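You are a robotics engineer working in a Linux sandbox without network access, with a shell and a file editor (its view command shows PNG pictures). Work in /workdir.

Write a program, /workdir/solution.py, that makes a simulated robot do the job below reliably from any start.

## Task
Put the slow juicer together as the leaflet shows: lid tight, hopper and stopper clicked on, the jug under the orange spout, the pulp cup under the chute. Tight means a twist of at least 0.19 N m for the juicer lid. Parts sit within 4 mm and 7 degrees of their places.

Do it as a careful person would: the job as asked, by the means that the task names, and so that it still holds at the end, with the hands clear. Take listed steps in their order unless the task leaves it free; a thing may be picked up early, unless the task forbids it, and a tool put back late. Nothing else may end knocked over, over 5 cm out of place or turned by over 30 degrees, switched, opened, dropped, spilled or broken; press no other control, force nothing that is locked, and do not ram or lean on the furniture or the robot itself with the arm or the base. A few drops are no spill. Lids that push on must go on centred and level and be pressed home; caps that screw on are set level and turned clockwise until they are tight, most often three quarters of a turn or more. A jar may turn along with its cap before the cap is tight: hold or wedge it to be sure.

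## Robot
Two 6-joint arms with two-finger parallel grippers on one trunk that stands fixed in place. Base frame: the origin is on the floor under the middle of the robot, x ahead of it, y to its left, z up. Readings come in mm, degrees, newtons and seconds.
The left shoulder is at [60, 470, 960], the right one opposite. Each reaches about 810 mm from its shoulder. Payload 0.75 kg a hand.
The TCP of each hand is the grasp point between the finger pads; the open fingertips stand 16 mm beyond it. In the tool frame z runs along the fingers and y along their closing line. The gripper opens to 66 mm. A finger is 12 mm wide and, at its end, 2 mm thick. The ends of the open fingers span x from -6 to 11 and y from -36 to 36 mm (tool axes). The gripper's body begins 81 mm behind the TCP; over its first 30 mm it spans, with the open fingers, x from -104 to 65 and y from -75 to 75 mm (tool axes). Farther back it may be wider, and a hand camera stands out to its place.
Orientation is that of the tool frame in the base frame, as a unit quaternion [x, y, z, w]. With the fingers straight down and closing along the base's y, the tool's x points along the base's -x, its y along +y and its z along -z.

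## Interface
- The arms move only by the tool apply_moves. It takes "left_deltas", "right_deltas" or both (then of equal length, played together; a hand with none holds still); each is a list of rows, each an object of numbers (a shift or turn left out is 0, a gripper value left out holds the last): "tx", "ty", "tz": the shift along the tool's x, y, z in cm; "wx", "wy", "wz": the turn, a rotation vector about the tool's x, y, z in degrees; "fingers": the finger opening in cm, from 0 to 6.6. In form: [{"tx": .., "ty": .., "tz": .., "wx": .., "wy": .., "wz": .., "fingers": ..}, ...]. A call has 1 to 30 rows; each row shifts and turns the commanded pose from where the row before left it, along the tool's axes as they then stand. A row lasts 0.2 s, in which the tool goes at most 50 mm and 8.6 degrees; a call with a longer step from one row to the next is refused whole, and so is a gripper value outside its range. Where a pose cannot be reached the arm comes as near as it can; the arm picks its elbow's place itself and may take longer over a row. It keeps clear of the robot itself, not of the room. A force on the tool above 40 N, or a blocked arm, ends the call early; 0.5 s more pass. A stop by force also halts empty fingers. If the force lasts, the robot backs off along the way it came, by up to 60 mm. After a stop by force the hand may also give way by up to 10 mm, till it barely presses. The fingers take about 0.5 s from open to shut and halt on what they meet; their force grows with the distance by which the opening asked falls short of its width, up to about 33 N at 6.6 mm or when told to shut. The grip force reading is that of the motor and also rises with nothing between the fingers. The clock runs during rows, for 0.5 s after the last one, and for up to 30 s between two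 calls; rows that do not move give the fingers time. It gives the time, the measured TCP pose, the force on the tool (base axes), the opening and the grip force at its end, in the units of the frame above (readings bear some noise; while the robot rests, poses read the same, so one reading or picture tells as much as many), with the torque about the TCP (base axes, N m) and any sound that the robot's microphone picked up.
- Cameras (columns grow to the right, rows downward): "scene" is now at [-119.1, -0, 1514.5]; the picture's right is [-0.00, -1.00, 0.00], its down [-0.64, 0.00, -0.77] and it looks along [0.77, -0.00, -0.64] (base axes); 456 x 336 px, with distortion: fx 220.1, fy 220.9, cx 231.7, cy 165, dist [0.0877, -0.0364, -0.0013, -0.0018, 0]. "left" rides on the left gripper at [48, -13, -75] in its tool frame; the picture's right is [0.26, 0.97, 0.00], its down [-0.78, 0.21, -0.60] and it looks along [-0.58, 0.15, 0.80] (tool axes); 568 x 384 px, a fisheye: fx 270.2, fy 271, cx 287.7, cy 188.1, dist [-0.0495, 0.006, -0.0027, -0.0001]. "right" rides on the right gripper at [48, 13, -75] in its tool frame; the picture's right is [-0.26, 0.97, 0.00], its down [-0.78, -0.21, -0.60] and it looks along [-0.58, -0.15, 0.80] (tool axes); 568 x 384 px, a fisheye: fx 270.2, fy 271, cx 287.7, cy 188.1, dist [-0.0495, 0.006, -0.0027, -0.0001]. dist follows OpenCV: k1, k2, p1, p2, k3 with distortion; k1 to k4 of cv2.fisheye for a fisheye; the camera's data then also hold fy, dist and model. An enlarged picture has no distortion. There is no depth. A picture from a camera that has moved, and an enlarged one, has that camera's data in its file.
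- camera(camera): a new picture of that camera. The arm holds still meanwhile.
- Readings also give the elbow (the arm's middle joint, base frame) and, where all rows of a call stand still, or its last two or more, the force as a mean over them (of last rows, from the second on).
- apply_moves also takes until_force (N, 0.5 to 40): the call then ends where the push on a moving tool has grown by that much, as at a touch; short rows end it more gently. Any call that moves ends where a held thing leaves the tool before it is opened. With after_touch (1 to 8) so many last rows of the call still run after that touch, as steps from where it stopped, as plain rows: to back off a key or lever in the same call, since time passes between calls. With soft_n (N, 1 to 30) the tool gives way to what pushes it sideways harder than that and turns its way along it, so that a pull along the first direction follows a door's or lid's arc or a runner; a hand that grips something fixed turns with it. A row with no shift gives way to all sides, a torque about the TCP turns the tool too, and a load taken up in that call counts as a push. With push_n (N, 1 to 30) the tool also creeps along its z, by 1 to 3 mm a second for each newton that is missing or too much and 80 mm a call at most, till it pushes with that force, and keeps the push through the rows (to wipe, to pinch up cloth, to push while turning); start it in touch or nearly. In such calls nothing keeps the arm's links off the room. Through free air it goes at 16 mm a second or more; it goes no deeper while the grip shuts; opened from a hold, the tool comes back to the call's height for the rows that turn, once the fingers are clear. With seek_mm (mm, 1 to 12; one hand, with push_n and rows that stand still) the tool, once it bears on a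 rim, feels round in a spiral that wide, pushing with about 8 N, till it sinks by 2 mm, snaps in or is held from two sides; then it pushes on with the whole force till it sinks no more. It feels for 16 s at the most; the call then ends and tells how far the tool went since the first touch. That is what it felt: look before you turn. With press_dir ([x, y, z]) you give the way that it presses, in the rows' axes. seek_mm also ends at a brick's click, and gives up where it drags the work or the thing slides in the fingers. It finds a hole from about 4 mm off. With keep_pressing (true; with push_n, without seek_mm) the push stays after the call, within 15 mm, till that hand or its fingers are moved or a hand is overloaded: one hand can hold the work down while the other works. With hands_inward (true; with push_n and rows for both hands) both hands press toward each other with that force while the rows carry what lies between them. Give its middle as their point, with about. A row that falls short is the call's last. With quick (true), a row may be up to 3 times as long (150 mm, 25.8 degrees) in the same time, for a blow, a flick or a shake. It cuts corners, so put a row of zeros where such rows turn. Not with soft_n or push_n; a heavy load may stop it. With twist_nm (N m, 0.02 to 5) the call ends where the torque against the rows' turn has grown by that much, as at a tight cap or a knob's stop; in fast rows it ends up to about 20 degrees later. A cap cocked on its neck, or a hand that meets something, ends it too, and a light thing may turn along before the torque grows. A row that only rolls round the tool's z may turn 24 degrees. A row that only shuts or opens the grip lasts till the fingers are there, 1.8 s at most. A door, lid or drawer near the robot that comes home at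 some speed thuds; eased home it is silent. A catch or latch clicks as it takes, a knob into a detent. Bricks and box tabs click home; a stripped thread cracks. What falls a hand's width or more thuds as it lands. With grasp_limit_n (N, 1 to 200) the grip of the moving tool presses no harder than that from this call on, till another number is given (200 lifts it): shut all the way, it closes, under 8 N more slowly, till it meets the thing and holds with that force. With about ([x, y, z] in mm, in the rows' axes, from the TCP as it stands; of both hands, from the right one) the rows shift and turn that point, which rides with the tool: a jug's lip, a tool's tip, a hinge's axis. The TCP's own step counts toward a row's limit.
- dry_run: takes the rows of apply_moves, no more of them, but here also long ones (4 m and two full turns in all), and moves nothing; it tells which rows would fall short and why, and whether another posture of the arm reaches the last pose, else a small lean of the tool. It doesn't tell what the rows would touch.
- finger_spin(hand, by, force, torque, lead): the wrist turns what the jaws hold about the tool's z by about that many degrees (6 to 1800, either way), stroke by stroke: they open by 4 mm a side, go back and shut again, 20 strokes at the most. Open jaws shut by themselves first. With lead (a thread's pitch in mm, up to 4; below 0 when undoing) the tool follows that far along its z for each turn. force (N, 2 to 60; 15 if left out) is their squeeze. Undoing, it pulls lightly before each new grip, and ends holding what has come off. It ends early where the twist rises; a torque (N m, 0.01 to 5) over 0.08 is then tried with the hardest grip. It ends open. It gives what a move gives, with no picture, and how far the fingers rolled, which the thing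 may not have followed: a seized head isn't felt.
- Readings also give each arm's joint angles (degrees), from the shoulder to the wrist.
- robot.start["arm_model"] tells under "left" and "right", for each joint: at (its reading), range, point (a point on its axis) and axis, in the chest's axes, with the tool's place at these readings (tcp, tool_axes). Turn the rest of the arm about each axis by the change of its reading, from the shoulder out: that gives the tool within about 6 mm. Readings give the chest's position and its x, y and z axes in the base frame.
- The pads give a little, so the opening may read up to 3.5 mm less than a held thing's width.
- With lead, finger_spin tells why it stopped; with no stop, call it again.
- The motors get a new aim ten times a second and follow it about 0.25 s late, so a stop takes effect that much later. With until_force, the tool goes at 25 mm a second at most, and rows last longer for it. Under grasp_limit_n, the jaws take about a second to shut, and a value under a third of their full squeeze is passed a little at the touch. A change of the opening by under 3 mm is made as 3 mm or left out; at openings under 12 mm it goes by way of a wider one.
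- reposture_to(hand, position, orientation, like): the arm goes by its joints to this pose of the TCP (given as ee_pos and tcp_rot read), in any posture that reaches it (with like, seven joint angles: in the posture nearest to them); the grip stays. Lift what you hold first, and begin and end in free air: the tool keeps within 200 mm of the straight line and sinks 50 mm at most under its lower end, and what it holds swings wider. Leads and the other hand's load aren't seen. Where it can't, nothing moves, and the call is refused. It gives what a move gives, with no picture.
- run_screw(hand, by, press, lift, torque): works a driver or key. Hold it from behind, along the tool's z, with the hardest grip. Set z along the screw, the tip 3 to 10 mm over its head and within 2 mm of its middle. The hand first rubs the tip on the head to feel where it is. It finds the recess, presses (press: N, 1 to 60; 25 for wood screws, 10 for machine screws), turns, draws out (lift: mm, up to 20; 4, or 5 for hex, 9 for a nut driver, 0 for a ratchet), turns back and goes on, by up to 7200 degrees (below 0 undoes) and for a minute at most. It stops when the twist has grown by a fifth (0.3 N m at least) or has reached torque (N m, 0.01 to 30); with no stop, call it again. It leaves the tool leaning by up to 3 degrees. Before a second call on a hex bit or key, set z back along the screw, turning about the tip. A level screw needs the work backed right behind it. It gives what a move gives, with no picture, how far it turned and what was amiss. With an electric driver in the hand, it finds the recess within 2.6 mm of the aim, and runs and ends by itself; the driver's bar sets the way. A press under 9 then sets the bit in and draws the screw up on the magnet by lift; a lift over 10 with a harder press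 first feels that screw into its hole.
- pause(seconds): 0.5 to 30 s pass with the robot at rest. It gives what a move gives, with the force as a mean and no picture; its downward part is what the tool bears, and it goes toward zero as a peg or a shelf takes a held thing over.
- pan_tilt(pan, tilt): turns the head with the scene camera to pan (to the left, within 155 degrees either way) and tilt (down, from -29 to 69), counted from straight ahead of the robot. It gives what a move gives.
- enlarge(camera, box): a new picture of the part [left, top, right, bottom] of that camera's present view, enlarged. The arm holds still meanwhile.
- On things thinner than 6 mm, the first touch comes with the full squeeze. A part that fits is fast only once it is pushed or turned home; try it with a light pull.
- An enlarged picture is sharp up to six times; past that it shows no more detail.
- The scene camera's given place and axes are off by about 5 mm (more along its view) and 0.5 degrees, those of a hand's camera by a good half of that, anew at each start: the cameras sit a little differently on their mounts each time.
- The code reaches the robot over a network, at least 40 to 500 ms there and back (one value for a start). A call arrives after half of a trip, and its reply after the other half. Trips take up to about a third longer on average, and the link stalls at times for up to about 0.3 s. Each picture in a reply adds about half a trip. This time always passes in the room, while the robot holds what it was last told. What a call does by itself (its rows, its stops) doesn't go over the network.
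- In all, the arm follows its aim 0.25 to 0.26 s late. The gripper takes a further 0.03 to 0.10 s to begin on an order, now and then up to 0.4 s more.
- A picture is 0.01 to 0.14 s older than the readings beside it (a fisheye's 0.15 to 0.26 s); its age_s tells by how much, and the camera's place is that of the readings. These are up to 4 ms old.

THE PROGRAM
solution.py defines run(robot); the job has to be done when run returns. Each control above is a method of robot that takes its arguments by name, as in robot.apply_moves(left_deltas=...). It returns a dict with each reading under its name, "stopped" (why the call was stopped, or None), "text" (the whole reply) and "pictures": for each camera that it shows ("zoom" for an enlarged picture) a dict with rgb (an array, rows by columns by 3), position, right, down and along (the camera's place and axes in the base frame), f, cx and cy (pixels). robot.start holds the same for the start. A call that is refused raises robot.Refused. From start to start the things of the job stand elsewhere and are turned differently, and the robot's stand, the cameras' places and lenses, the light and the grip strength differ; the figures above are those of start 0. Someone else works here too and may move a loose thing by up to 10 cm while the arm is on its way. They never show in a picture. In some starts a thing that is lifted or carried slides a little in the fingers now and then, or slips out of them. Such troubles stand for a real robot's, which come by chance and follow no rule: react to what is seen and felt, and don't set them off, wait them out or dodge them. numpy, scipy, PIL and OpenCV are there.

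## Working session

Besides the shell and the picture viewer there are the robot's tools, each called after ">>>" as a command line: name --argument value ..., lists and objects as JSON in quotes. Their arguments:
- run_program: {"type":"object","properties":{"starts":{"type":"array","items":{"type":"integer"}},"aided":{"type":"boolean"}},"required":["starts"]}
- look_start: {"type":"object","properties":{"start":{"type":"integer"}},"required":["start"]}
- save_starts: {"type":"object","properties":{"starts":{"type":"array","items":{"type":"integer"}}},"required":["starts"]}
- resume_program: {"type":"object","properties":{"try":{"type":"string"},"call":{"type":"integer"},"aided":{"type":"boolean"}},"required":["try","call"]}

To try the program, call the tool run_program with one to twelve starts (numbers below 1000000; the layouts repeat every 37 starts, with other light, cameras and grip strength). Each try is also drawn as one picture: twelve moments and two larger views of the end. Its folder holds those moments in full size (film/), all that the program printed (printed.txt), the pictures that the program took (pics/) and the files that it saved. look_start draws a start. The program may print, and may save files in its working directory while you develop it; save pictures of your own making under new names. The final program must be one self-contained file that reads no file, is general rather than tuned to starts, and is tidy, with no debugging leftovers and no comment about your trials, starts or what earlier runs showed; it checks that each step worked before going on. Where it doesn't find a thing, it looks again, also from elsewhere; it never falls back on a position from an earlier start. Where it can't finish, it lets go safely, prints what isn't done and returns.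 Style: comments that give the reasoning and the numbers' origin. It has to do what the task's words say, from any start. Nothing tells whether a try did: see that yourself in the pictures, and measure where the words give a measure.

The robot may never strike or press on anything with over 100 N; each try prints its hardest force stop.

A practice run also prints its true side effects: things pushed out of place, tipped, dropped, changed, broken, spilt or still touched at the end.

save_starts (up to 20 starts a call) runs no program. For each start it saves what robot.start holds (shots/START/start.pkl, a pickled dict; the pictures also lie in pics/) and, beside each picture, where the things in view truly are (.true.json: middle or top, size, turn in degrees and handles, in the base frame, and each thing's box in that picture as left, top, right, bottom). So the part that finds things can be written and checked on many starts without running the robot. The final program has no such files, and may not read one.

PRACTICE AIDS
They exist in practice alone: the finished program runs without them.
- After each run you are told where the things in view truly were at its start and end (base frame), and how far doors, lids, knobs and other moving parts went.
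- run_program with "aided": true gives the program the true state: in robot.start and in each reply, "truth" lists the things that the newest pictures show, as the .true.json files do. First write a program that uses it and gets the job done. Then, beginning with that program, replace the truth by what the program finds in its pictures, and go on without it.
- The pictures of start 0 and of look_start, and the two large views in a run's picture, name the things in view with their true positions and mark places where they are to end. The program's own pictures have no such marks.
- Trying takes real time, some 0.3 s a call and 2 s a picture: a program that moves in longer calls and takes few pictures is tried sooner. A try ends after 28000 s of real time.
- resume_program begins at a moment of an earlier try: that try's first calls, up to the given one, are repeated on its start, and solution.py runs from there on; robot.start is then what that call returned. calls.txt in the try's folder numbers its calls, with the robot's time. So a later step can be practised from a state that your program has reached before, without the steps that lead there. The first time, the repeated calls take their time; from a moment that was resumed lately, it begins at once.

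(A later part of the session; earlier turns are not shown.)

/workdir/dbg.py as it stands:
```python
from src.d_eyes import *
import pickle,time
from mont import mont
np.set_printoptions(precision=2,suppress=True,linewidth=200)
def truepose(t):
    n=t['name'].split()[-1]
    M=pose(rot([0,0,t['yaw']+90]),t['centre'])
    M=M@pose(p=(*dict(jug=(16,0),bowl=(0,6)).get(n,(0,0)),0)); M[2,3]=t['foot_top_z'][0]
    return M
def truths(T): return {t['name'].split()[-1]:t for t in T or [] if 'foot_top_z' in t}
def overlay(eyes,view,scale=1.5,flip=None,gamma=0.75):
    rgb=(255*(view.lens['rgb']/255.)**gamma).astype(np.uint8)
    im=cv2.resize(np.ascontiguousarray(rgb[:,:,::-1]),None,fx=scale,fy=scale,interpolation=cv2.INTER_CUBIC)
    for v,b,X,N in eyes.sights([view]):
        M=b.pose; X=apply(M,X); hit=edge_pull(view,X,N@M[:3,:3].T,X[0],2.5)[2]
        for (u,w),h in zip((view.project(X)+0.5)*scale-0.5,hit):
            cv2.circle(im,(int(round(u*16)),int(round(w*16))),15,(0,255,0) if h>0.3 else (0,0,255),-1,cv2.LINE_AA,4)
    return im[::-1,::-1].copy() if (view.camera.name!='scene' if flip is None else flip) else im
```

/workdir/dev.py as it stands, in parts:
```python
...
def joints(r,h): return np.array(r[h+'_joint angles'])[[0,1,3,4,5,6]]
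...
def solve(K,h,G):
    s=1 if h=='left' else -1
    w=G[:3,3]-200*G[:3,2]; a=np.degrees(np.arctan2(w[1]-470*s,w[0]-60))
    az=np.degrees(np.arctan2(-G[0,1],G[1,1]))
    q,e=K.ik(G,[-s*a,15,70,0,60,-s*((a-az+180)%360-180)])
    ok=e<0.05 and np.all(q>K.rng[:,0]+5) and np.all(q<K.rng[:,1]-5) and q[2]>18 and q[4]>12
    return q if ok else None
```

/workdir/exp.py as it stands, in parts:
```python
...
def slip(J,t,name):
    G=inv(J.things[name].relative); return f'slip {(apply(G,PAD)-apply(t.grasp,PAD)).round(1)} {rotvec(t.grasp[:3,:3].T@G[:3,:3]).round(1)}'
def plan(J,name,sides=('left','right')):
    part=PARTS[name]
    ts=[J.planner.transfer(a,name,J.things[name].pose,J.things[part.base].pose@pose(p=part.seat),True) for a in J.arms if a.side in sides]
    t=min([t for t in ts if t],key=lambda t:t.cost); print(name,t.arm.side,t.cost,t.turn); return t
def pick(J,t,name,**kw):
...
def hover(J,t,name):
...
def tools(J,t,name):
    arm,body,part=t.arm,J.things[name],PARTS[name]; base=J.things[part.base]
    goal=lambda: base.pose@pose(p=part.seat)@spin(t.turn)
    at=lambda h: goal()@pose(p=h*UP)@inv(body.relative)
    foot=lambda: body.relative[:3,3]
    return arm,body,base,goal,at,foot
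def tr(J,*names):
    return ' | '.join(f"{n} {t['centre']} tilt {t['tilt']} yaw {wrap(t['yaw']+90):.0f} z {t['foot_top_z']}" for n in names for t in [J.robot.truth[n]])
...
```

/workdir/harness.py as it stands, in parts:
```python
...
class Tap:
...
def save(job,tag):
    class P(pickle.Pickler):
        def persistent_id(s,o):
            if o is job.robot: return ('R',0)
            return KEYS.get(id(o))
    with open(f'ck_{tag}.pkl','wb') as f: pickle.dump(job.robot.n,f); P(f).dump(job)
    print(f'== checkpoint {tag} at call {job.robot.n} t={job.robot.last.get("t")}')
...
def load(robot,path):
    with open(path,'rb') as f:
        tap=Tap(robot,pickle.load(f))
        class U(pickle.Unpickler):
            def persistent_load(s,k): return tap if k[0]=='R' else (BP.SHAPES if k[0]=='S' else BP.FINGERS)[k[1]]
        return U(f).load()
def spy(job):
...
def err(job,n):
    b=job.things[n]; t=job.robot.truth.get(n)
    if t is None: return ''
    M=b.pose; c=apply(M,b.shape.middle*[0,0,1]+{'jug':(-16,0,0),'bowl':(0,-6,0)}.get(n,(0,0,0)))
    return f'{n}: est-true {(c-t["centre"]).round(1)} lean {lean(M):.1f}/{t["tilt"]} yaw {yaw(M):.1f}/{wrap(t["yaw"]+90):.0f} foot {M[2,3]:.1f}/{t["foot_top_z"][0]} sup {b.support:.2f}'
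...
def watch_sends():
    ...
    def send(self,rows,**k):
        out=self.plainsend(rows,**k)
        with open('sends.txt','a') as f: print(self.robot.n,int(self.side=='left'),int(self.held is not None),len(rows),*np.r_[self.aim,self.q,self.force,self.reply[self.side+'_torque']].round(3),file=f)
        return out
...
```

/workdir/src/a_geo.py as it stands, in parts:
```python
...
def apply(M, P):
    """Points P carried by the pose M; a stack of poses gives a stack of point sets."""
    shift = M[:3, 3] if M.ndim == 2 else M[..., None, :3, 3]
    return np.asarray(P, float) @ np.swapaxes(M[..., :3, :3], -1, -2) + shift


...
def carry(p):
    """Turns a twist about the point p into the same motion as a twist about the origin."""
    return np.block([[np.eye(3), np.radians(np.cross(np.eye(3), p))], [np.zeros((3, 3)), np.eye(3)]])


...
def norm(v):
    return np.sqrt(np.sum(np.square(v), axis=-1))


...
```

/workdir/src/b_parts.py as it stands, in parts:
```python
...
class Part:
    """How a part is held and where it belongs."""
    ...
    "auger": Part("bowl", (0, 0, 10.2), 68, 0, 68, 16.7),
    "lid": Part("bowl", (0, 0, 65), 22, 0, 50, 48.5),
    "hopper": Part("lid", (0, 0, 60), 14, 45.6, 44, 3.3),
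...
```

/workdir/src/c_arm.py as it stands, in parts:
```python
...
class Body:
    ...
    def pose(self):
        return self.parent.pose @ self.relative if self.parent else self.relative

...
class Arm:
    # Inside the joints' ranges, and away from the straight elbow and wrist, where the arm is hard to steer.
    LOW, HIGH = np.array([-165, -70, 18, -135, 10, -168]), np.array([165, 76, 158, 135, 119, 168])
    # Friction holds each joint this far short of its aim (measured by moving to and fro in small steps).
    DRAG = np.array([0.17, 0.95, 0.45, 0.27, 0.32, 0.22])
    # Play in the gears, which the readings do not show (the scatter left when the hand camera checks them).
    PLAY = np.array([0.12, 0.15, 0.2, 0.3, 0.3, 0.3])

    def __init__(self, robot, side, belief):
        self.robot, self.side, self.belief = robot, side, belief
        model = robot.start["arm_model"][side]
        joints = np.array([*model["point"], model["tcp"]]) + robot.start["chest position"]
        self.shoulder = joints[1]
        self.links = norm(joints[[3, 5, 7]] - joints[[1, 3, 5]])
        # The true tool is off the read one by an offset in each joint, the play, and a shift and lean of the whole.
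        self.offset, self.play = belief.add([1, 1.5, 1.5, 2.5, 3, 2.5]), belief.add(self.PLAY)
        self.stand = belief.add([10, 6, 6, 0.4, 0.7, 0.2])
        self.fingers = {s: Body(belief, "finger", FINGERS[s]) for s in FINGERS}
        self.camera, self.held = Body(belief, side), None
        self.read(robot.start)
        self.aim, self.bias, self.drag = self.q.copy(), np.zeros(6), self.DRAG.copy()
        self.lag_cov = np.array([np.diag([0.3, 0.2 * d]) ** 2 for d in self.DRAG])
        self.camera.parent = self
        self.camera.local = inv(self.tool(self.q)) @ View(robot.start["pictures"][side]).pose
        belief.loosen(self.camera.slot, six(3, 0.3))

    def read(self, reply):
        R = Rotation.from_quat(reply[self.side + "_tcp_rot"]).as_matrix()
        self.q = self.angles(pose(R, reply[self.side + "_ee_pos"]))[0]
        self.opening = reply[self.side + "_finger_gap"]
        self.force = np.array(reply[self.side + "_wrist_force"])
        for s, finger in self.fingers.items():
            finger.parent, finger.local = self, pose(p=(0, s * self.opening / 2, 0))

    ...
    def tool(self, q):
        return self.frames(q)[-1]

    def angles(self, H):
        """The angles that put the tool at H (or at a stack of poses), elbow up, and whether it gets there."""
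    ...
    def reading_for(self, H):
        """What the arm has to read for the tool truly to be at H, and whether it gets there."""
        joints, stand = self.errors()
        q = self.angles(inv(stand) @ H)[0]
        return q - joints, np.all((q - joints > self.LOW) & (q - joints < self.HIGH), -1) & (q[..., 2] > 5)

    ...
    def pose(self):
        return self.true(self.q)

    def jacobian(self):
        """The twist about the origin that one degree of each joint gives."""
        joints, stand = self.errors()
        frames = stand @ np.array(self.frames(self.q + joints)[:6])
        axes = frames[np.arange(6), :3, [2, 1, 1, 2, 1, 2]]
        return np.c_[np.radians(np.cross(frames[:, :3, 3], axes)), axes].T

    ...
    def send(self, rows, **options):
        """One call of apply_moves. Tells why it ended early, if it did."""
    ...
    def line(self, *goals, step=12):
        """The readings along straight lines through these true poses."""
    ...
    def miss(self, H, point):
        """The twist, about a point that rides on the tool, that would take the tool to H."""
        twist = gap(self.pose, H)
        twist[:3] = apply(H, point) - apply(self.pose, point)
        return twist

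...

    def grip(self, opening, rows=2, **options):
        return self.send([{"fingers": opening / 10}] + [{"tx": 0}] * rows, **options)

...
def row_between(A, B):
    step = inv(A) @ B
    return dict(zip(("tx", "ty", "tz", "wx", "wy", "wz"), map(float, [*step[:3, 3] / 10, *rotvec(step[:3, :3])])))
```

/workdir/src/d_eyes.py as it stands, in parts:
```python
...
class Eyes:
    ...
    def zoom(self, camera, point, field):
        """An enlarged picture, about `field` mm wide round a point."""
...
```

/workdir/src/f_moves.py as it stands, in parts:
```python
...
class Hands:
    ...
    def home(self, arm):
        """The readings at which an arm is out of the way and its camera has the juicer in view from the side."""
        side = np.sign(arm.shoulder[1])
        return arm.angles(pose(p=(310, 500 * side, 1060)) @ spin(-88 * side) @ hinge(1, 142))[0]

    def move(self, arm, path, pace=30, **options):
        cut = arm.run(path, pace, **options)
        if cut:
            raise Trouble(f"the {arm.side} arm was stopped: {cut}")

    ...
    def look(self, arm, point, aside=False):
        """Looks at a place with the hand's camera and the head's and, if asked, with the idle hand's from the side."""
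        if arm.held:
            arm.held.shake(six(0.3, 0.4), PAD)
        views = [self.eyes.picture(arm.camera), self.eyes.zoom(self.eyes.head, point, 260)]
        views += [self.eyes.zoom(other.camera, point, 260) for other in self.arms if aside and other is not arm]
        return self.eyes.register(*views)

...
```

```bash
cd /workdir; python3 - <<'E'
import re
s=open('src/c_arm.py').read()
s=s.replace('''    # Play in the gears''','''    # N m for each degree that a joint is kept from its aim (measured by pressing a fingertip on the board).
    STIFFNESS = np.array([2.0, 4.3, 4.5, 1.0, 2.3, 0.6])
    # Play in the gears''')
s=s.replace('''    def grip(self,''','''    def press(self, H, point, force):
        """Aims past H by what each joint gives under a force (base axes) at a point that rides on the tool.

        A plain step downward would push mostly along the fingers, where the arm is stiffest, and shove the work aside.
        """
        levers = (carry(-apply(H, point)) @ self.jacobian())[:3]
        return self.run([self.reading_for(H)[0] + np.degrees(force @ levers) / 1000 / self.STIFFNESS], 5, touching=True)

    def grip(self,''')
open('src/c_arm.py','w').write(s)
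s=open('src/b_parts.py').read()
s=s.replace('Part("bowl", (0, 0, 65), 22,','Part("bowl", (0, 0, 64), 22,')
open('src/b_parts.py','w').write(s)
E
cat > solution.py <<'E'
import sys; sys.path.insert(0,'/workdir')
from exp import *
def run(robot):
    J=load(robot,'/workdir/runs/019_start1/ck_lid.pkl'); spy(J)
    L,R=J.arms
    t=plan(J,'hopper'); print(t.grasp)
    pick(J,t,'hopper'); hover(J,t,'hopper')
    arm,body,base,goal,at,foot=tools(J,t,'hopper')
    J.t=t; save(J,'hover')
    for h in (10,6,2,-1):
        J.move(arm,arm.line(at(h)),5,touching=True); J.look(arm,body.pose[:3,3],True)
        print(h,J.robot.n,arm.miss(at(h),foot()),arm.force,tr(J,'hopper','lid'),err(J,'hopper'))
    save(J,'down')
    H=arm.pose
    for f in (5,10,15,20,25):
        print(arm.press(H,foot(),-f*UP)); J.eyes.zoom(J.eyes.head,body.pose[:3,3],260)
        print(f,J.robot.n,arm.miss(H,foot()),arm.force,tr(J,'hopper','lid','motor'))
        if 'heard' in arm.reply['text']: break
    arm.press(H,foot(),0*UP); J.look(arm,body.pose[:3,3],True)
    print(err(J,'hopper'),slip(J,t,'hopper'))
    save(J,'pressed')
E
```

```text
(no output)
```

>>> resume_program --try "019_start1" --call 419 --aided true

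```text
start 1: the program ran to its end; ended at 727 s after 65 calls; force stops 0; side effects: ju hopper is still touched; picture: runs/020_start1/film.png
truly, at the start (base frame, mm): juice jug middle [420.0, -268.0, 803.0], turned -113.0 degrees; froth sieve middle [424.0, -51.0, 772.0], turned 87.0 degrees; pulp cup middle [391.0, 450.0, 807.0], turned -90.0 degrees; juicer bowl middle [604.0, 119.0, 796.0], turned -90.0 degrees; wiper cage middle [604.0, 315.0, 788.0], turned -90.0 degrees; juicer strainer middle [604.0, 455.0, 791.0], turned -90.0 degrees; juicer auger middle [486.0, 490.0, 794.0], turned 32.0 degrees; juicer pusher middle [402.0, 366.0, 807.0], turned 73.0 degrees; spout stopper middle [376.0, 533.0, 759.0], turned 28.0 degrees; juicer lid middle [604.0, -95.0, 794.0], turned -90.0 degrees; juicer hopper middle [569.0, -258.0, 782.0], turned 144.0 degrees; juicer motor middle [421.0, 120.0, 838.0], turned -90.0 degrees; long bamboo board middle [506.0, 120.0, 751.0], turned -90.0 degrees
truly, at the end (base frame, mm): juice jug middle [420.0, -268.0, 803.0], turned -113.0 degrees; froth sieve middle [424.0, -51.0, 772.0], turned 87.0 degrees; pulp cup middle [445.0, 413.0, 807.0], turned -100.0 degrees; juicer bowl middle [421.0, 114.0, 922.0], turned -92.0 degrees; wiper cage middle [421.0, 121.0, 922.0], turned -93.0 degrees; juicer strainer middle [420.0, 120.0, 925.0], turned -147.0 degrees; juicer pusher middle [402.0, 366.0, 807.0], turned 73.0 degrees; spout stopper middle [376.0, 533.0, 759.0], turned 28.0 degrees; juicer lid middle [421.0, 121.0, 983.0], turned -22.0 degrees; juicer hopper middle [422.0, 121.0, 1039.0], turned 103.0 degrees; juicer motor middle [421.0, 120.0, 838.0], turned -90.0 degrees; long bamboo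 board middle [506.0, 120.0, 751.0], turned -90.0 degrees
, 1048.0] tilt 1 yaw -166 z [1022.0, 1074.0] | lid [421.0, 120.0, 983.0] tilt 0 yaw 68 z [946.0, 1020.0] hopper: est-true [ 0.3 -0.7  1. ] lean 1.0/1 yaw -165.7/-166 foot 1024.0/1022.0 sup 0.77
6 462 [-1.9  -0.94 -7.01 -0.64  0.14  0.23] [13.8 20.7  8.3] hopper [423.0, 121.0, 1044.0] tilt 1 yaw -167 z [1018.0, 1069.0] | lid [421.0, 120.0, 983.0] tilt 0 yaw 68 z [946.0, 1020.0] hopper: est-true [-0.3 -1.2  0.6] lean 0.8/1 yaw -166.0/-167 foot 1019.6/1018.0 sup 0.79
2 466 [ -0.99  -1.59 -11.16  -0.79   0.67  -0.06] [ 9.4 14.2  6. ] hopper [421.0, 121.0, 1044.0] tilt 1 yaw -166 z [1018.0, 1070.0] | lid [421.0, 120.0, 983.0] tilt 0 yaw 68 z [946.0, 1020.0] hopper: est-true [ 0.6 -0.6  0.8] lean 1.1/1 yaw -165.7/-166 foot 1019.8/1018.0 sup 0.80
-1 470 [ -0.44  -1.16 -12.72  -0.6    0.74   0.21] [11.1 17.9  7.1] hopper [421.0, 121.0, 1042.0] tilt 1 yaw -167 z [1016.0, 1069.0] | lid [421.0, 120.0, 983.0] tilt 0 yaw 68 z [946.0, 1020.0] hopper: est-true [ 0.  -1.   1.4] lean 1.0/1 yaw -166.0/-167 foot 1018.4/1016.0 sup 0.79
== checkpoint down at call 470 t=706.9
None
5 472 [ 0.8   1.21 11.    0.9  -1.25  0.09] [-5.4 -9.8 -1.8] hopper [421.0, 120.0, 1032.0] tilt 0 yaw -167 z [1007.0, 1058.0] | lid [421.0, 120.0, 983.0] tilt 0 yaw 68 z [946.0, 1020.0] | motor [421.0, 120.0, 838.0] tilt 0 yaw 0 z [757.0, 919.0]
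None
10 474 [ 0.94  1.2  11.45  1.1  -1.09  0.09] [-0.5 -0.9  6.6] hopper [421.0, 121.0, 1032.0] tilt 1 yaw -166 z [1006.0, 1058.0] | lid [421.0, 120.0, 983.0] tilt 0 yaw 68 z [946.0, 1020.0] | motor [421.0, 120.0, 838.0] tilt 0 yaw 0 z [757.0, 919.0]
None
15 476 [ 1.45  1.51 13.2   1.28 -1.08  0.01] [10.5 15.9 19.2] hopper [420.0, 121.0, 1031.0] tilt 2 yaw -166 z [1004.0, 1059.0] | lid [421.0, 120.0, 983.0] tilt 0 yaw 68 z [946.0, 1020.0] | motor [421.0, 120.0, 838.0] tilt 0 yaw 0 z [757.0, 919.0]
None
20 478 [ 2.25  1.86 13.61  1.44 -1.28  0.02] [10.4 15.3 25.6] hopper [420.0, 121.0, 1032.0] tilt 3 yaw -166 z [1004.0, 1060.0] | lid [421.0, 120.0, 983.0] tilt 0 yaw 68 z [946.0, 1020.0] | motor [421.0, 120.0, 838.0] tilt 0 yaw 0 z [757.0, 919.0]
None
25 480 [ 2.68  2.08 14.07  1.54 -1.4   0.05] [ 0.8  1.2 22.9] hopper [420.0, 120.0, 1032.0] tilt 4 yaw -166 z [1003.0, 1061.0] | lid [421.0, 120.0, 983.0] tilt 0 yaw 68 z [946.0, 1020.0] | motor [421.0, 120.0, 838.0] tilt 0 yaw 0 z [757.0, 919.0]
hopper: est-true [-0.3 -1.1  0.3] lean 1.2/1 yaw -166.2/-167 foot 1014.3/1012.0 sup 0.80 slip [-1.8 -0.6  0.5] [-2.5  2.4 -0.4]
== checkpoint pressed at call 484 t=725.9
```

```bash
cd /workdir; cut -c1-250 runs/020_start1/printed.txt | head -24; ls runs/020_start1/*.jpg; cat runs/020_start1/runs.txt | cut -d' ' -f1-27 | tail -16
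```

```text
hopper right 2.800364497239201 -150
[[  0.32   0.87  -0.38  42.68]
 [  0.56  -0.5   -0.66 -17.28]
 [ -0.77   0.    -0.64  51.96]
 [  0.     0.     0.     1.  ]]
   423 hopper: est-true [-0.2 -1.1 -0. ] lean 0.3/0 yaw -125.9/-126 foot 757.0/757.0 sup 0.76
   miss [ 2.01 -2.28  0.85  0.04 -0.43  0.14]
   426 hopper: est-true [-0.1 -1.2 -0.1] lean 0.2/0 yaw -125.9/-126 foot 756.9/757.0 sup 0.80
   miss [ 0.85 -0.62 -1.82 -0.07 -0.37 -0.05]
   trimmed [-0.37 -1.11  0.09  0.7  -0.02 -0.52]
   shut gap 4.0 grip 33.2 F [-4.3 -0.8  2.3] q [   5.7   63.4   58.2   46.1   80.5 -124.4]
   435 hopper: est-true [ 0.1 -1.4 -0.1] lean 1.1/1 yaw -127.4/-128 foot 797.9/797.0 sup 0.77 slip [-1.4 -0.7  0.7] [-2.   1.6 -0.6] gap 4.0 grip 33.1 F [-1.1  0.6 -6.7] q [   5.7   58.9   58.3   45.7   83.8 -120.7]
   439 hopper: est-true [ 0.3 -0.8  0.5] lean 1.5/1 yaw -166.4/-167 foot 1055.5/1053.0 sup 0.79 slip [-1.8 -0.6  0.5] [-2.2  1.8 -0.8]
   miss [ 0.88  0.81  0.84 -0.1  -0.11  0.  ]
   443 hopper: est-true [ 0.2 -1.   1.1] lean 0.2/0 yaw -165.8/-166 foot 1027.1/1026.0 sup 0.79 slip [-1.8 -0.6  0.4] [-2.3  1.8 -0.8] [ 0.77  1.12  0.41 -0.14 -0.09  0.02]
   trimmed 447 [-0.14  0.59 -6.29 -0.56  0.64  0.15]
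   450 hopper: est-true [-0.1 -1.5  0.8] lean 1.0/1 yaw -165.9/-167 foot 1033.9/1032.0 sup 0.78 slip [-1.8 -0.6  0.5] [-2.3  1.8 -0.7] [-0.37  0.46 -6.26 -0.58  0.75  0.15]
   trimmed 454 [ 0.87  0.23 -6.19 -0.81  0.46  0.09]
== checkpoint hover at call 454 t=690.1
10 458 [-0.48 -2.5  -7.37 -0.86  0.18 -0.09] [2.6 4.7 7. ] hopper [421.0, 122.0, 1048.0] tilt 1 yaw -166 z [1022.0, 1074.0] | lid [421.0, 120.0, 983.0] tilt 0 yaw 68 z [946.0, 1020.0] hopper: est-true [ 0.3 -0.7  1. ] lean 1.0/1 yaw -165.7/-166 foot 
6 462 [-1.9  -0.94 -7.01 -0.64  0.14  0.23] [13.8 20.7  8.3] hopper [423.0, 121.0, 1044.0] tilt 1 yaw -167 z [1018.0, 1069.0] | lid [421.0, 120.0, 983.0] tilt 0 yaw 68 z [946.0, 1020.0] hopper: est-true [-0.3 -1.2  0.6] lean 0.8/1 yaw -166.0/-167 foo
2 466 [ -0.99  -1.59 -11.16  -0.79   0.67  -0.06] [ 9.4 14.2  6. ] hopper [421.0, 121.0, 1044.0] tilt 1 yaw -166 z [1018.0, 1070.0] | lid [421.0, 120.0, 983.0] tilt 0 yaw 68 z [946.0, 1020.0] hopper: est-true [ 0.6 -0.6  0.8] lean 1.1/1 yaw -165.7/-1
-1 470 [ -0.44  -1.16 -12.72  -0.6    0.74   0.21] [11.1 17.9  7.1] hopper [421.0, 121.0, 1042.0] tilt 1 yaw -167 z [1016.0, 1069.0] | lid [421.0, 120.0, 983.0] tilt 0 yaw 68 z [946.0, 1020.0] hopper: est-true [ 0.  -1.   1.4] lean 1.0/1 yaw -166.0/-
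== checkpoint down at call 470 t=706.9
runs/020_start1/v0423.jpg
runs/020_start1/v0426.jpg
runs/020_start1/v0435.jpg
runs/020_start1/v0439.jpg
runs/020_start1/v0443.jpg
runs/020_start1/v0450.jpg
runs/020_start1/v0458.jpg
runs/020_start1/v0462.jpg
runs/020_start1/v0466.jpg
runs/020_start1/v0470.jpg
runs/020_start1/v0484.jpg
446 right 0 58.992 49.868 29.014 15.342 52.935 -19.175 59.096 48.539 28.664 15.621 52.846 -19.131 59.043 49.868 29.014 15.807 52.783 -19.501 59.003 49.846 28.954 15.732 52.976 -19.599
447 right 0 59.003 49.846 28.954 15.732 52.976 -19.599 59.096 48.539 28.664 16.191 52.766 -19.448 59.035 49.846 28.954 15.831 52.836 -19.561 58.984 49.863 28.861 15.857 53.024 -19.631
451 right 0 58.984 49.863 28.861 15.857 53.024 -19.631 59.096 48.539 28.664 16.256 52.725 -19.448 59.019 49.863 28.861 15.886 52.976 -19.517 59.057 49.741 28.894 16.201 52.879 -19.454
452 right 0 59.057 49.741 28.894 16.201 52.879 -19.454 59.096 48.539 28.664 16.256 52.725 -19.153 59.064 49.741 28.894 15.738 52.889 -19.414 59.066 49.837 28.819 15.385 52.58 -19.192
453 right 0 59.066 49.837 28.819 15.385 52.58 -19.192 59.096 48.539 28.664 15.728 52.725 -19.153 59.027 49.837 28.819 15.839 52.981 -19.415 59.071 49.736 29.555 16.08 52.308 -19.594
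454 right 0 59.071 49.736 29.555 16.08 52.308 -19.594 59.096 48.539 28.664 16.401 53.322 -19.345 58.986 49.736 29.555 16.087 52.468 -19.728 58.955 49.63 29.312 16.307 52.784 -19.742
455 right 1 58.955 49.63 29.312 16.307 52.784 -19.742 58.858 48.539 28.664 16.401 53.188 -19.573 58.861 50.04 31.409 16.771 51.327 -20.524 58.829 50.229 30.027 17.042 51.697 -20.432
459 right 1 58.829 50.229 30.027 17.042 51.697 -20.432 58.751 50.301 31.075 17.21 51.264 -20.363 58.856 49.835 32.477 16.955 50.501 -20.796 58.716 50.02 31.142 16.963 50.932 -20.529
463 right 1 58.716 50.02 31.142 16.963 50.932 -20.529 58.751 48.085 32.143 17.028 50.439 -20.635 58.84 49.668 33.555 17.196 49.599 -21.235 58.869 49.576 32.158 17.032 50.098 -21.234
467 right 1 58.869 49.576 32.158 17.032 50.098 -21.234 58.951 47.918 33.221 17.634 49.537 -21.074 58.826 49.57 34.35 17.441 48.977 -21.631 58.964 49.208 33.113 17.059 49.321 -21.087
471 right 1 58.964 49.208 33.113 17.059 49.321 -21.087 58.951 47.918 34.016 17.88 48.915 -21.47 58.955 50.009 33.623 17.031 49.655 -20.803 58.781 49.944 33.178 17.526 49.91 -20.863
473 right 1 58.781 49.944 33.178 17.526 49.91 -20.863 58.951 50.27 33.289 17.88 50.215 -20.379 58.944 50.81 34.128 16.987 49.976 -20.542 58.876 50.016 33.083 17.204 50.004 -20.747
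475 right 1 58.876 50.016 33.083 17.204 50.004 -20.747 59.054 51.071 33.794 17.06 50.215 -20.117 58.933 51.611 34.635 16.969 50.304 -20.267 58.915 49.954 33.451 17.183 49.871 -20.867
477 right 1 58.915 49.954 33.451 17.183 49.871 -20.867 59.054 51.873 34.301 17.042 50.864 -19.842 58.922 52.412 35.143 16.95 50.632 -19.987 58.937 49.983 33.356 17.17 50.152 -20.705
479 right 1 58.937 49.983 33.356 17.17 50.152 -20.705 59.054 52.675 34.81 17.022 51.192 -19.562 58.911 53.213 35.65 16.929 50.959 -19.699 58.955 49.999 33.344 17.14 50.266 -20.582
481 right 1 58.955 49.999 33.344 17.14 50.266 -20.582 59.054 53.478 35.317 17.002 51.519 -19.274 58.953 49.206 33.119 17.08 49.326 -21.114 58.977 49.644 32.926 16.618 49.622 -20.507
```

```bash
cd /workdir/runs/020_start1; ls pics | tail -30
```

```text
517_zoom.json
517_zoom.png
520_right.json
520_right.png
521_zoom.json
521_zoom.png
522_zoom.json
522_zoom.png
524_right.json
524_right.png
525_zoom.json
525_zoom.png
526_zoom.json
526_zoom.png
528_zoom.json
528_zoom.png
530_zoom.json
530_zoom.png
532_zoom.json
532_zoom.png
534_zoom.json
534_zoom.png
536_zoom.json
536_zoom.png
538_right.json
538_right.png
539_zoom.json
539_zoom.png
540_zoom.json
540_zoom.png
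```

```bash
cd /workdir; python3 - <<'E'
import numpy as np
np.set_printoptions(precision=2,suppress=True,linewidth=220)
for l in open('runs/020_start1/runs.txt'):
    w=l.split(); v=np.array(w[3:],float).reshape(-1,6)
    print(w[0],w[1][0],w[2],'move',v[2]-v[0],'miss',v[3]-v[2],'bias',v[4],'drag',v[5])
E
```

```text
421 r 0 move [ 38.29  59.38 -42.35  12.41 -16.35   0.25] miss [ 1.07  0.38 -1.37  0.25 -0.05  1.46] bias [-0.11  0.56 -0.59  0.71 -0.02 -0.63] drag [0.1  0.95 0.36 0.25 0.32 0.13]
424 r 0 move [-0.86  3.25  1.39 -0.05 -2.63 -3.84] miss [ 0.25 -0.09  0.44  0.17 -0.18  0.28] bias [ 0.02  0.51 -0.35  0.71 -0.12 -0.49] drag [0.12 0.95 0.32 0.25 0.31 0.15]
427 r 0 move [-0.26  2.17 -0.76  0.06 -0.99 -1.7 ] miss [ 0.05 -0.11 -0.06  0.04  0.41  0.35] bias [ 0.05  0.46 -0.38  0.71  0.08 -0.32] drag [0.12 0.95 0.31 0.25 0.32 0.16]
428 r 0 move [ 0.04  0.    0.   -0.37 -0.44 -0.11] miss [-0.06  0.15 -0.28  0.1   0.05  0.05] bias [ 0.05  0.46 -0.38  0.76  0.1  -0.29] drag [0.12 0.95 0.31 0.26 0.32 0.16]
429 r 0 move [ 0.07  0.    0.   -0.19  0.23  0.05] miss [-0.06 -0.01  0.02 -0.17  0.16  0.07] bias [ 0.05  0.46 -0.38  0.68  0.18 -0.29] drag [0.12 0.95 0.31 0.25 0.3  0.16]
430 r 0 move [ 0.06  0.    0.    0.18 -0.17 -0.07] miss [-0.03  0.01 -0.19 -0.15 -0.1   0.01] bias [ 0.05  0.46 -0.38  0.61  0.14 -0.29] drag [0.12 0.95 0.31 0.26 0.3  0.16]
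431 r 0 move [ 0.1   0.    0.   -0.12  0.22  0.18] miss [ 0.16  0.13 -0.23 -0.08 -0.04  0.09] bias [ 0.12  0.46 -0.38  0.57  0.12 -0.25] drag [0.11 0.95 0.31 0.26 0.3  0.15]
433 r 0 move [ 0.01 -4.86 -0.04 -0.36  3.39  3.56] miss [-0.01  0.38  0.12  0.   -0.05  0.13] bias [ 0.12  0.65 -0.33  0.54  0.09 -0.18] drag [0.11 1.   0.32 0.26 0.3  0.15]
436 r 0 move [ 53.19  -6.36 -37.4  -30.6  -25.33 103.06] miss [-0.13 -0.74  0.27 -0.66 -0.56 -0.13] bias [ 0.01  0.26 -0.12  0.06 -0.29 -0.3 ] drag [0.11 1.05 0.32 0.25 0.28 0.15]
440 r 0 move [ 0.12 -1.25  7.11  1.7  -4.29 -1.87] miss [-0.03 -0.53  1.15  0.27 -0.62 -0.22] bias [ 0.02 -0.    0.55  0.21 -0.64 -0.43] drag [0.11 1.01 0.27 0.23 0.27 0.13]
444 r 0 move [ 0.06  0.    0.   -0.12 -0.41 -0.1 ] miss [-0.07 -0.16 -0.36 -0.19  0.34 -0.03] bias [ 0.02 -0.    0.55  0.12 -0.47 -0.44] drag [0.11 1.01 0.27 0.22 0.27 0.13]
445 r 0 move [ 0.16  0.    0.   -0.14 -0.17  0.27] miss [-0.01 -0.03 -0.05 -0.62  0.14  0.53] bias [ 0.01 -0.    0.55 -0.18 -0.4  -0.18] drag [0.11 1.01 0.27 0.21 0.27 0.13]
446 r 0 move [ 0.05  0.    0.    0.46 -0.15 -0.33] miss [-0.04 -0.02 -0.06 -0.08  0.19 -0.1 ] bias [ 0.01 -0.    0.55 -0.21 -0.31 -0.23] drag [0.11 1.01 0.27 0.21 0.27 0.13]
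447 r 0 move [ 0.03  0.    0.    0.1  -0.14  0.04] miss [-0.05  0.02 -0.09  0.03  0.19 -0.07] bias [ 0.01 -0.    0.55 -0.2  -0.22 -0.23] drag [0.11 1.01 0.27 0.21 0.27 0.13]
451 r 0 move [ 0.03  0.    0.    0.03 -0.05  0.11] miss [ 0.04 -0.12  0.03  0.32 -0.1   0.06] bias [ 0.01 -0.    0.55 -0.2  -0.22 -0.2 ] drag [0.11 1.01 0.27 0.21 0.27 0.13]
452 r 0 move [ 0.01  0.    0.   -0.46  0.01  0.04] miss [ 0.    0.1  -0.07 -0.35 -0.31  0.22] bias [ 0.01 -0.    0.55 -0.37 -0.22 -0.2 ] drag [0.11 1.01 0.27 0.19 0.27 0.13]
453 r 0 move [-0.04  0.    0.    0.45  0.4  -0.22] miss [ 0.04 -0.1   0.74  0.24 -0.67 -0.18] bias [ 0.01 -0.    0.55 -0.26 -0.55 -0.29] drag [0.11 1.01 0.27 0.18 0.32 0.13]
454 r 0 move [-0.09  0.    0.    0.01  0.16 -0.13] miss [-0.03 -0.11 -0.24  0.22  0.32 -0.01] bias [-0.   -0.    0.55 -0.26 -0.4  -0.29] drag [0.11 1.01 0.27 0.18 0.31 0.13]
455 r 1 move [-0.09  0.41  2.1   0.46 -1.46 -0.78] miss [-0.03  0.19 -1.38  0.27  0.37  0.09] bias [-0.   -0.    0.55 -0.26 -0.4  -0.29] drag [0.11 1.01 0.27 0.18 0.31 0.13]
459 r 1 move [ 0.03 -0.39  2.45 -0.09 -1.2  -0.36] miss [-0.14  0.19 -1.33  0.01  0.43  0.27] bias [-0.   -0.    0.55 -0.26 -0.4  -0.29] drag [0.11 1.01 0.27 0.18 0.31 0.13]
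463 r 1 move [ 0.12 -0.35  2.41  0.23 -1.33 -0.71] miss [ 0.03 -0.09 -1.4  -0.16  0.5   0.  ] bias [-0.   -0.    0.55 -0.26 -0.4  -0.29] drag [0.11 1.01 0.27 0.18 0.31 0.13]
467 r 1 move [-0.04 -0.01  2.19  0.41 -1.12 -0.4 ] miss [ 0.14 -0.36 -1.24 -0.38  0.34  0.54] bias [-0.   -0.    0.55 -0.26 -0.4  -0.29] drag [0.11 1.01 0.27 0.18 0.31 0.13]
471 r 1 move [-0.01  0.8   0.51 -0.03  0.33  0.28] miss [-0.17 -0.06 -0.45  0.5   0.25 -0.06] bias [-0.   -0.    0.55 -0.26 -0.4  -0.29] drag [0.11 1.01 0.27 0.18 0.31 0.13]
473 r 1 move [ 0.16  0.87  0.95 -0.54  0.07  0.32] miss [-0.07 -0.79 -1.05  0.22  0.03 -0.2 ] bias [-0.   -0.    0.55 -0.26 -0.4  -0.29] drag [0.11 1.01 0.27 0.18 0.31 0.13]
475 r 1 move [ 0.06  1.59  1.55 -0.23  0.3   0.48] miss [-0.02 -1.66 -1.18  0.21 -0.43 -0.6 ] bias [-0.   -0.    0.55 -0.26 -0.4  -0.29] drag [0.11 1.01 0.27 0.18 0.31 0.13]
477 r 1 move [ 0.01  2.46  1.69 -0.23  0.76  0.88] miss [ 0.02 -2.43 -1.79  0.22 -0.48 -0.72] bias [-0.   -0.    0.55 -0.26 -0.4  -0.29] drag [0.11 1.01 0.27 0.18 0.31 0.13]
479 r 1 move [-0.03  3.23  2.29 -0.24  0.81  1.01] miss [ 0.04 -3.21 -2.31  0.21 -0.69 -0.88] bias [-0.   -0.    0.55 -0.26 -0.4  -0.29] drag [0.11 1.01 0.27 0.18 0.31 0.13]
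481 r 1 move [-0.   -0.79 -0.23 -0.06 -0.94 -0.53] miss [ 0.02  0.44 -0.19 -0.46  0.3   0.61] bias [-0.   -0.    0.55 -0.26 -0.4  -0.29] drag [0.11 1.01 0.27 0.18 0.31 0.13]
```

```bash
cd /workdir; python3 - <<'E'
s=open('harness.py').read()
s=s.replace("self.reply[self.side+'_torque']].round(3),file=f)","self.reply[self.side+'_torque'],self.reply[self.side+'_joint angles']].round(3),file=f)")
open('harness.py','w').write(s)
E
cat > solution.py <<'E'
import sys; sys.path.insert(0,'/workdir')
from exp import *
def run(robot):
    J=load(robot,'/workdir/runs/019_start1/ck_lid.pkl'); spy(J)
    L,R=J.arms
    t=plan(J,'hopper')
    pick(J,t,'hopper'); hover(J,t,'hopper')
    arm,body,base,goal,at,foot=tools(J,t,'hopper')
    for k in range(3):
        r=J.robot.pause(seconds=1); print(r['right_ee_pos'],r['right_tcp_rot'],r['right_joint angles'],r['right_elbow']); R.read(r); print(R.q)
    for h in (30,40,30,21):
        J.move(arm,arm.line(at(h)),5,touching=True)
E
```

```text
(no output)
```

>>> resume_program --try "019_start1" --call 419 --aided true

```text
start 1: the program ran to its end; ended at 700 s after 38 calls; force stops 0; side effects: ju hopper is still touched; picture: runs/021_start1/film.png
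truly, at the start (base frame, mm): juice jug middle [420.0, -268.0, 803.0], turned -113.0 degrees; froth sieve middle [424.0, -51.0, 772.0], turned 87.0 degrees; pulp cup middle [391.0, 450.0, 807.0], turned -90.0 degrees; juicer bowl middle [604.0, 119.0, 796.0], turned -90.0 degrees; wiper cage middle [604.0, 315.0, 788.0], turned -90.0 degrees; juicer strainer middle [604.0, 455.0, 791.0], turned -90.0 degrees; juicer auger middle [486.0, 490.0, 794.0], turned 32.0 degrees; juicer pusher middle [402.0, 366.0, 807.0], turned 73.0 degrees; spout stopper middle [376.0, 533.0, 759.0], turned 28.0 degrees; juicer lid middle [604.0, -95.0, 794.0], turned -90.0 degrees; juicer hopper middle [569.0, -258.0, 782.0], turned 144.0 degrees; juicer motor middle [421.0, 120.0, 838.0], turned -90.0 degrees; long bamboo board middle [506.0, 120.0, 751.0], turned -90.0 degrees
truly, at the end (base frame, mm): juice jug middle [420.0, -268.0, 803.0], turned -113.0 degrees; froth sieve middle [424.0, -51.0, 772.0], turned 87.0 degrees; pulp cup middle [445.0, 412.0, 807.0], turned -100.0 degrees; juicer bowl middle [421.0, 114.0, 921.0], turned -93.0 degrees; wiper cage middle [421.0, 121.0, 921.0], turned -94.0 degrees; juicer strainer middle [420.0, 120.0, 924.0], turned -148.0 degrees; juicer pusher middle [402.0, 366.0, 807.0], turned 73.0 degrees; spout stopper middle [376.0, 533.0, 759.0], turned 28.0 degrees; juicer lid middle [421.0, 120.0, 983.0], turned -22.0 degrees; juicer hopper middle [422.0, 123.0, 1054.0], turned 103.0 degrees; juicer motor middle [421.0, 120.0, 838.0], turned -90.0 degrees; long bamboo board middle [506.0, 120.0, 751.0], turned -90.0 degrees
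hopper right 2.800364497239201 -150
   423 hopper: est-true [-0.1 -1.1 -0. ] lean 0.3/0 yaw -125.9/-126 foot 757.0/757.0 sup 0.76
   miss [-0.25 -3.15 -2.07 -0.01 -0.02  0.15]
   426 hopper: est-true [-0.1 -1.2 -0.1] lean 0.2/0 yaw -125.9/-126 foot 756.9/757.0 sup 0.79
   miss [ 1.57 -0.17  0.48 -0.02 -0.31 -0.03]
   trimmed [ 0.09  0.38 -0.13  0.11 -0.33 -0.34]
   shut gap 4.0 grip 33.1 F [-2.5  0.5  2.3] q [   5.4   63.6   58.3   46.5   80.9 -124.6]
   433 hopper: est-true [-0.3 -0.6 -0.3] lean 2.1/2 yaw -128.8/-130 foot 795.7/794.0 sup 0.78 slip [-1.   0.1  0.8] [-2.8  1.9 -1.8] gap 3.8 grip 33.4 F [-2.6  0.8 -6.3] q [   5.2   59.5   57.9   45.9   84.6 -120.9]
   437 hopper: est-true [ 0.3 -0.6  0.3] lean 1.1/1 yaw -166.3/-167 foot 1054.3/1053.0 sup 0.80 slip [-1.3  0.2  0.6] [-2.9  2.2 -1.9]
   miss [-1.15  0.23 -2.72 -0.71  0.5   0.23]
   441 hopper: est-true [ 0.1 -1.5  1. ] lean 0.9/1 yaw -166.0/-167 foot 1030.0/1028.0 sup 0.78 slip [-1.3  0.2  0.6] [-2.9  2.2 -1.7] [-1.33  0.28 -2.37 -0.65  0.52  0.19]
   trimmed 443 [ -0.25   0.06 -10.26  -0.82   1.11   0.36]
   446 hopper: est-true [ 0.  -1.6  0.4] lean 1.6/1 yaw -166.1/-167 foot 1038.4/1036.0 sup 0.77 slip [-1.2  0.3  0.6] [-2.9  2.4 -1.7] [ -0.59   0.22 -10.71  -0.93   1.21   0.3 ]
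   trimmed 450 [ 0.99  1.8  -9.51 -0.45  0.88  0.54]
[368.9, 130.1, 1093.2] [-0.556, 0.716, 0.26, 0.333] [59.0, 38.8, 0.0, 38.7, 15.6, 54.8, -20.1] [180.9, -268.9, 1156.9]
[ 59.01  49.94  27.62  15.73  54.74 -20.08]
[368.6, 130.2, 1093.9] [-0.556, 0.715, 0.26, 0.333] [59.0, 38.7, 0.0, 38.7, 15.6, 54.9, -20.1] [179.9, -269.1, 1157.2]
[ 59.03  49.95  27.49  15.74  54.82 -20.11]
[368.7, 130.3, 1094.5] [-0.556, 0.715, 0.26, 0.334] [59.1, 38.7, 0.0, 38.6, 15.6, 54.9, -20.1] [179.9, -269.1, 1157.2]
[ 59.04  49.94  27.43  15.68  54.79 -20.08]
```

```bash
cd /workdir; python3 - <<'E'
import numpy as np,pickle
np.set_printoptions(precision=2,suppress=True,linewidth=220)
for l in open('runs/021_start1/sends.txt'):
    v=np.array(l.split(),float); aim,q,F,M,raw=v[4:10],v[10:16],v[16:19],v[19:22],v[22:]
    raw=np.delete(raw,2)
    print(int(v[0]),int(v[3]),'aim',aim,'q-aim',q-aim,'q-raw',q-raw,'F',F)
s=pickle.load(open('shots/1/start.pkl','rb')); print(s['arm_model']['right'])
E
```

```text
420 3 aim [ -32.06   -2.48  100.97   33.1   100.26 -119.88] q-aim [-1.03  0.65  0.57  0.75  0.1  -1.47] q-raw [ -0.09  11.17 -11.16   0.05  -0.04  -0.05] F [ 1.2 -0.1  0.8]
421 18 aim [   6.27   57.71   58.24   45.96   83.53 -119.42] q-aim [ 0.01  0.12 -0.28  0.57  0.67 -0.23] q-raw [ -0.02  11.23 -11.13   0.03  -0.01  -0.05] F [-13.4  -2.9   2.4]
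424 5 aim [   5.38   61.09   60.02   45.96   80.73 -123.07] q-aim [ 0.32 -0.12 -0.86  0.75  0.52 -0.03] q-raw [  0.01  11.28 -11.23   0.01   0.05  -0.01] F [3.7 0.2 3.1]
427 3 aim [   5.18   63.37   58.97   45.96   79.64 -124.7 ] q-aim [ 0.22 -0.08  0.18  0.81  0.64 -0.21] q-raw [ -0.    11.2  -11.05   0.08  -0.12  -0.11] F [-14.8  -2.1   4.3]
428 2 aim [   5.07   63.37   58.97   46.61   79.43 -124.96] q-aim [ 0.29  0.21 -0.65  0.33  0.62 -0.08] q-raw [ -0.04  11.28 -11.18   0.14  -0.05  -0.04] F [-0.8 -0.2  2.4]
429 2 aim [   5.07   63.37   58.97   45.56   80.78 -124.2 ] q-aim [ 0.31  0.24 -0.69  0.9   0.06 -0.42] q-raw [ -0.02  11.21 -11.22   0.05  -0.06  -0.02] F [-1.4  1.1  2. ]
430 5 aim [   5.07   63.37   58.97   45.56   80.78 -124.2 ] q-aim [ 0.3   0.23 -0.67  0.93  0.16 -0.41] q-raw [ -0.03  11.21 -11.2    0.09  -0.06  -0.11] F [-2.5  0.5  2.3]
431 9 aim [   5.07   56.85   58.25   45.32   84.27 -120.61] q-aim [ 0.17  2.65 -0.32  0.58  0.3  -0.26] q-raw [  0.04  11.3  -11.37   0.     0.07   0.13] F [-2.6  0.8 -6.3]
434 29 aim [ 58.63  52.74  19.76  15.18  59.12 -18.79] q-aim [-0.05 -0.74  0.87 -0.12  0.46 -0.35] q-raw [ -0.02  11.3  -11.27  -0.14  -0.02   0.16] F [-11.2 -19.4  -8. ]
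438 4 aim [ 58.63  49.09  27.26  17.11  54.52 -21.  ] q-aim [-0.05  1.09  1.47 -0.19 -0.97 -0.42] q-raw [ -0.02  11.08 -10.86   0.02  -0.25  -0.12] F [14.6 23.2  7.3]
442 2 aim [ 58.75  49.09  27.26  16.65  54.55 -20.75] q-aim [-0.14  1.05  0.93  0.07 -0.36 -0.21] q-raw [  0.02  11.23 -11.11   0.12  -0.11   0.04] F [-3.2 -7.6 -7.8]
443 2 aim [ 58.94  49.09  27.26  16.18  54.09 -20.48] q-aim [-0.04  0.91  0.52 -0.15  0.01 -0.25] q-raw [ -0.    11.09 -10.92   0.03  -0.3    0.08] F [-5.8 -9.8 -8.7]
447 2 aim [ 58.94  49.09  27.26  15.92  54.09 -20.14] q-aim [-0.02  0.9   0.17  0.03  0.21 -0.54] q-raw [  0.02  11.19 -11.06  -0.05  -0.2    0.12] F [-1.5 -3.2 -4.9]
448 2 aim [ 59.07  49.09  27.26  15.74  54.09 -19.88] q-aim [-0.14  0.91  0.71  0.18 -0.4  -0.41] q-raw [  0.04  11.09 -10.92   0.01  -0.2    0.01] F [13.2 18.9  8. ]
449 2 aim [ 59.07  49.09  27.26  15.74  54.54 -20.31] q-aim [-0.11  0.92  0.51 -0.06 -0.5  -0.27] q-raw [ -0.03  11.21 -11.13   0.08  -0.06   0.02] F [ 8.6 14.6  3.3]
450 2 aim [ 59.07  49.09  27.26  16.3   54.69 -20.01] q-aim [-0.07  0.8   0.62 -0.64 -0.12 -0.11] q-raw [  0.    11.09 -10.92   0.06  -0.23  -0.02] F [ -5.8 -11.3  -8.2]
454 3 aim [ 58.51  52.71  22.11  16.77  57.94 -19.66] q-aim [ 0.09 -0.81  1.21 -0.04 -0.58 -0.34] q-raw [ -0.01  11.   -10.69  -0.07  -0.45  -0.  ] F [-12.7 -21.7 -10. ]
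455 2 aim [ 58.51  54.1   17.56  15.84  60.98 -18.64] q-aim [ 0.05 -1.04  1.72 -0.24 -0.91 -0.11] q-raw [ -0.04  11.15 -11.03  -0.    -0.23   0.05] F [-13.1 -22.1 -10.6]
456 5 aim [ 58.75  50.59  22.64  16.79  57.53 -19.94] q-aim [-0.05  1.81  0.14 -0.48 -0.18  0.2 ] q-raw [  0.    11.2  -11.22   0.    -0.06   0.06] F [15.5 24.5  8.4]
457 5 aim [ 58.75  49.71  26.    17.25  55.16 -20.79] q-aim [-0.02  1.69  0.52 -0.48 -0.55  0.14] q-raw [  0.03  11.09 -10.77   0.07  -0.39   0.05] F [14.2 24.1  7.6]
{'at': [0.02, -3.84, 0.0, 99.05, -0.11, 85.41, 0.11], 'range': [[-175.0, 175.0], [-104.0, 70.0], [0.0, 0.0], [2.0, 178.0], [-175.0, 175.0], [-105.0, 126.0], [-175.0, 175.0]], 'point': [[60.0, -470.0, -48.1], [60.0, -470.0, 0.0], [60.0, -470.0, 0.0], [99.3, -470.0, 303.3], [298.5, -469.9, 285.2], [398.1, -469.9, 276.1], [396.9, -470.1, 171.3]], 'axis': [[0.0, 0.0, 1.0], [-0.0004, 1.0, 0.0], [0.0, 0.0, 0.0], [-0.0004, 1.0, 0.0], [0.9959, 0.0004, -0.0908], [-0.0006, 1.0, -0.0019], [-0.0108, -0.0019, -0.9999]], 'slides': [False, False, False, False, False, False, False], 'tcp': [396.0, -470.3, 76.4], 'tool_axes': [[-0.9999, 0.0021, 0.01], [0.0021, 1.0, -0.0019], [-0.01, -0.0019, -0.9999]]}
```

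```bash
cd /workdir; python3 - <<'E'
s=open('src/c_arm.py').read()
s=s.replace('''        self.links = norm(joints[[3, 5, 7]] - joints[[1, 3, 5]])
''','''        self.links = norm(joints[[3, 5, 7]] - joints[[1, 3, 5]])
        self.zero = self.angles(pose(np.transpose(model["tool_axes"]), joints[7]))[0] - np.delete(model["at"], 2)
''')
s=s.replace('''        R = Rotation.from_quat(reply[self.side + "_tcp_rot"]).as_matrix()
        self.q = self.angles(pose(R, reply[self.side + "_ee_pos"]))[0]
''','''        # The angles are read to 0.1 degree, which is 1 mm at the tool; the TCP's reading is ten times finer.
        q, tcp = np.delete(reply[self.side + "_joint angles"], 2) + self.zero, reply[self.side + "_ee_pos"]
        levers = (self.tool(q + 0.01 * np.eye(6)) - self.tool(q))[:, :3, 3].T / 0.01
        self.q = q + levers.T @ np.linalg.solve(levers @ levers.T + 4 * np.eye(3), tcp - self.tool(q)[:3, 3])
''')
open('src/c_arm.py','w').write(s)
E
cat > solution.py <<'E'
import sys; sys.path.insert(0,'/workdir')
from exp import *
def run(robot):
    J=Hands(Tap(robot)); L,R=J.arms; robot=J.robot
    print(R.zero,L.zero); print(robot.camera(camera='right').keys())
    def show(tag): print(f'{tag:12s} t {R.reply["t"]:6.1f}',R.q-R.aim,R.tool(R.q)[:3,3],R.force)
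    def go(q,n=2):
        P=[R.tool(R.aim)]+list(R.tool(np.linspace(R.aim,q,n+1)[1:])); R.aim=np.array(q,float)
        R.send([row_between(A,B) for A,B in zip(P,P[1:])]+[{'tx':0}])
    def wait(n,s):
        for k in range(n): R.reply=robot.pause(seconds=s); R.read(R.reply); show('pause')
    J.move(L,[J.home(L)]); 
    q0=np.array([30,48,30,15,55,-20.])
    go(np.array([30,0,80,15,55,-20.]),20); go(q0,20); show('arrive'); wait(4,2)
    H=R.tool(q0); r=robot.reposture_to(hand='right',position=list(H[:3,3]),orientation=list(Rotation.from_matrix(H[:3,:3]).as_quat())); R.reply=r; R.read(r); show('reposture'); wait(2,2)
    for s in (1,-1,1,-1):
        go(q0+s*np.array([3,4,4,4,4,4.]),3); show('away'); go(q0,4); show('back from %d'%s); wait(3,2)
        for j,d in ((4,.8),(4,-.8),(3,.8),(3,-.8)):
            go(R.aim+d*np.eye(6)[j],1); show(f'j{j+1} {d}')
    wait(5,10)
E
```

```text
(no output)
```

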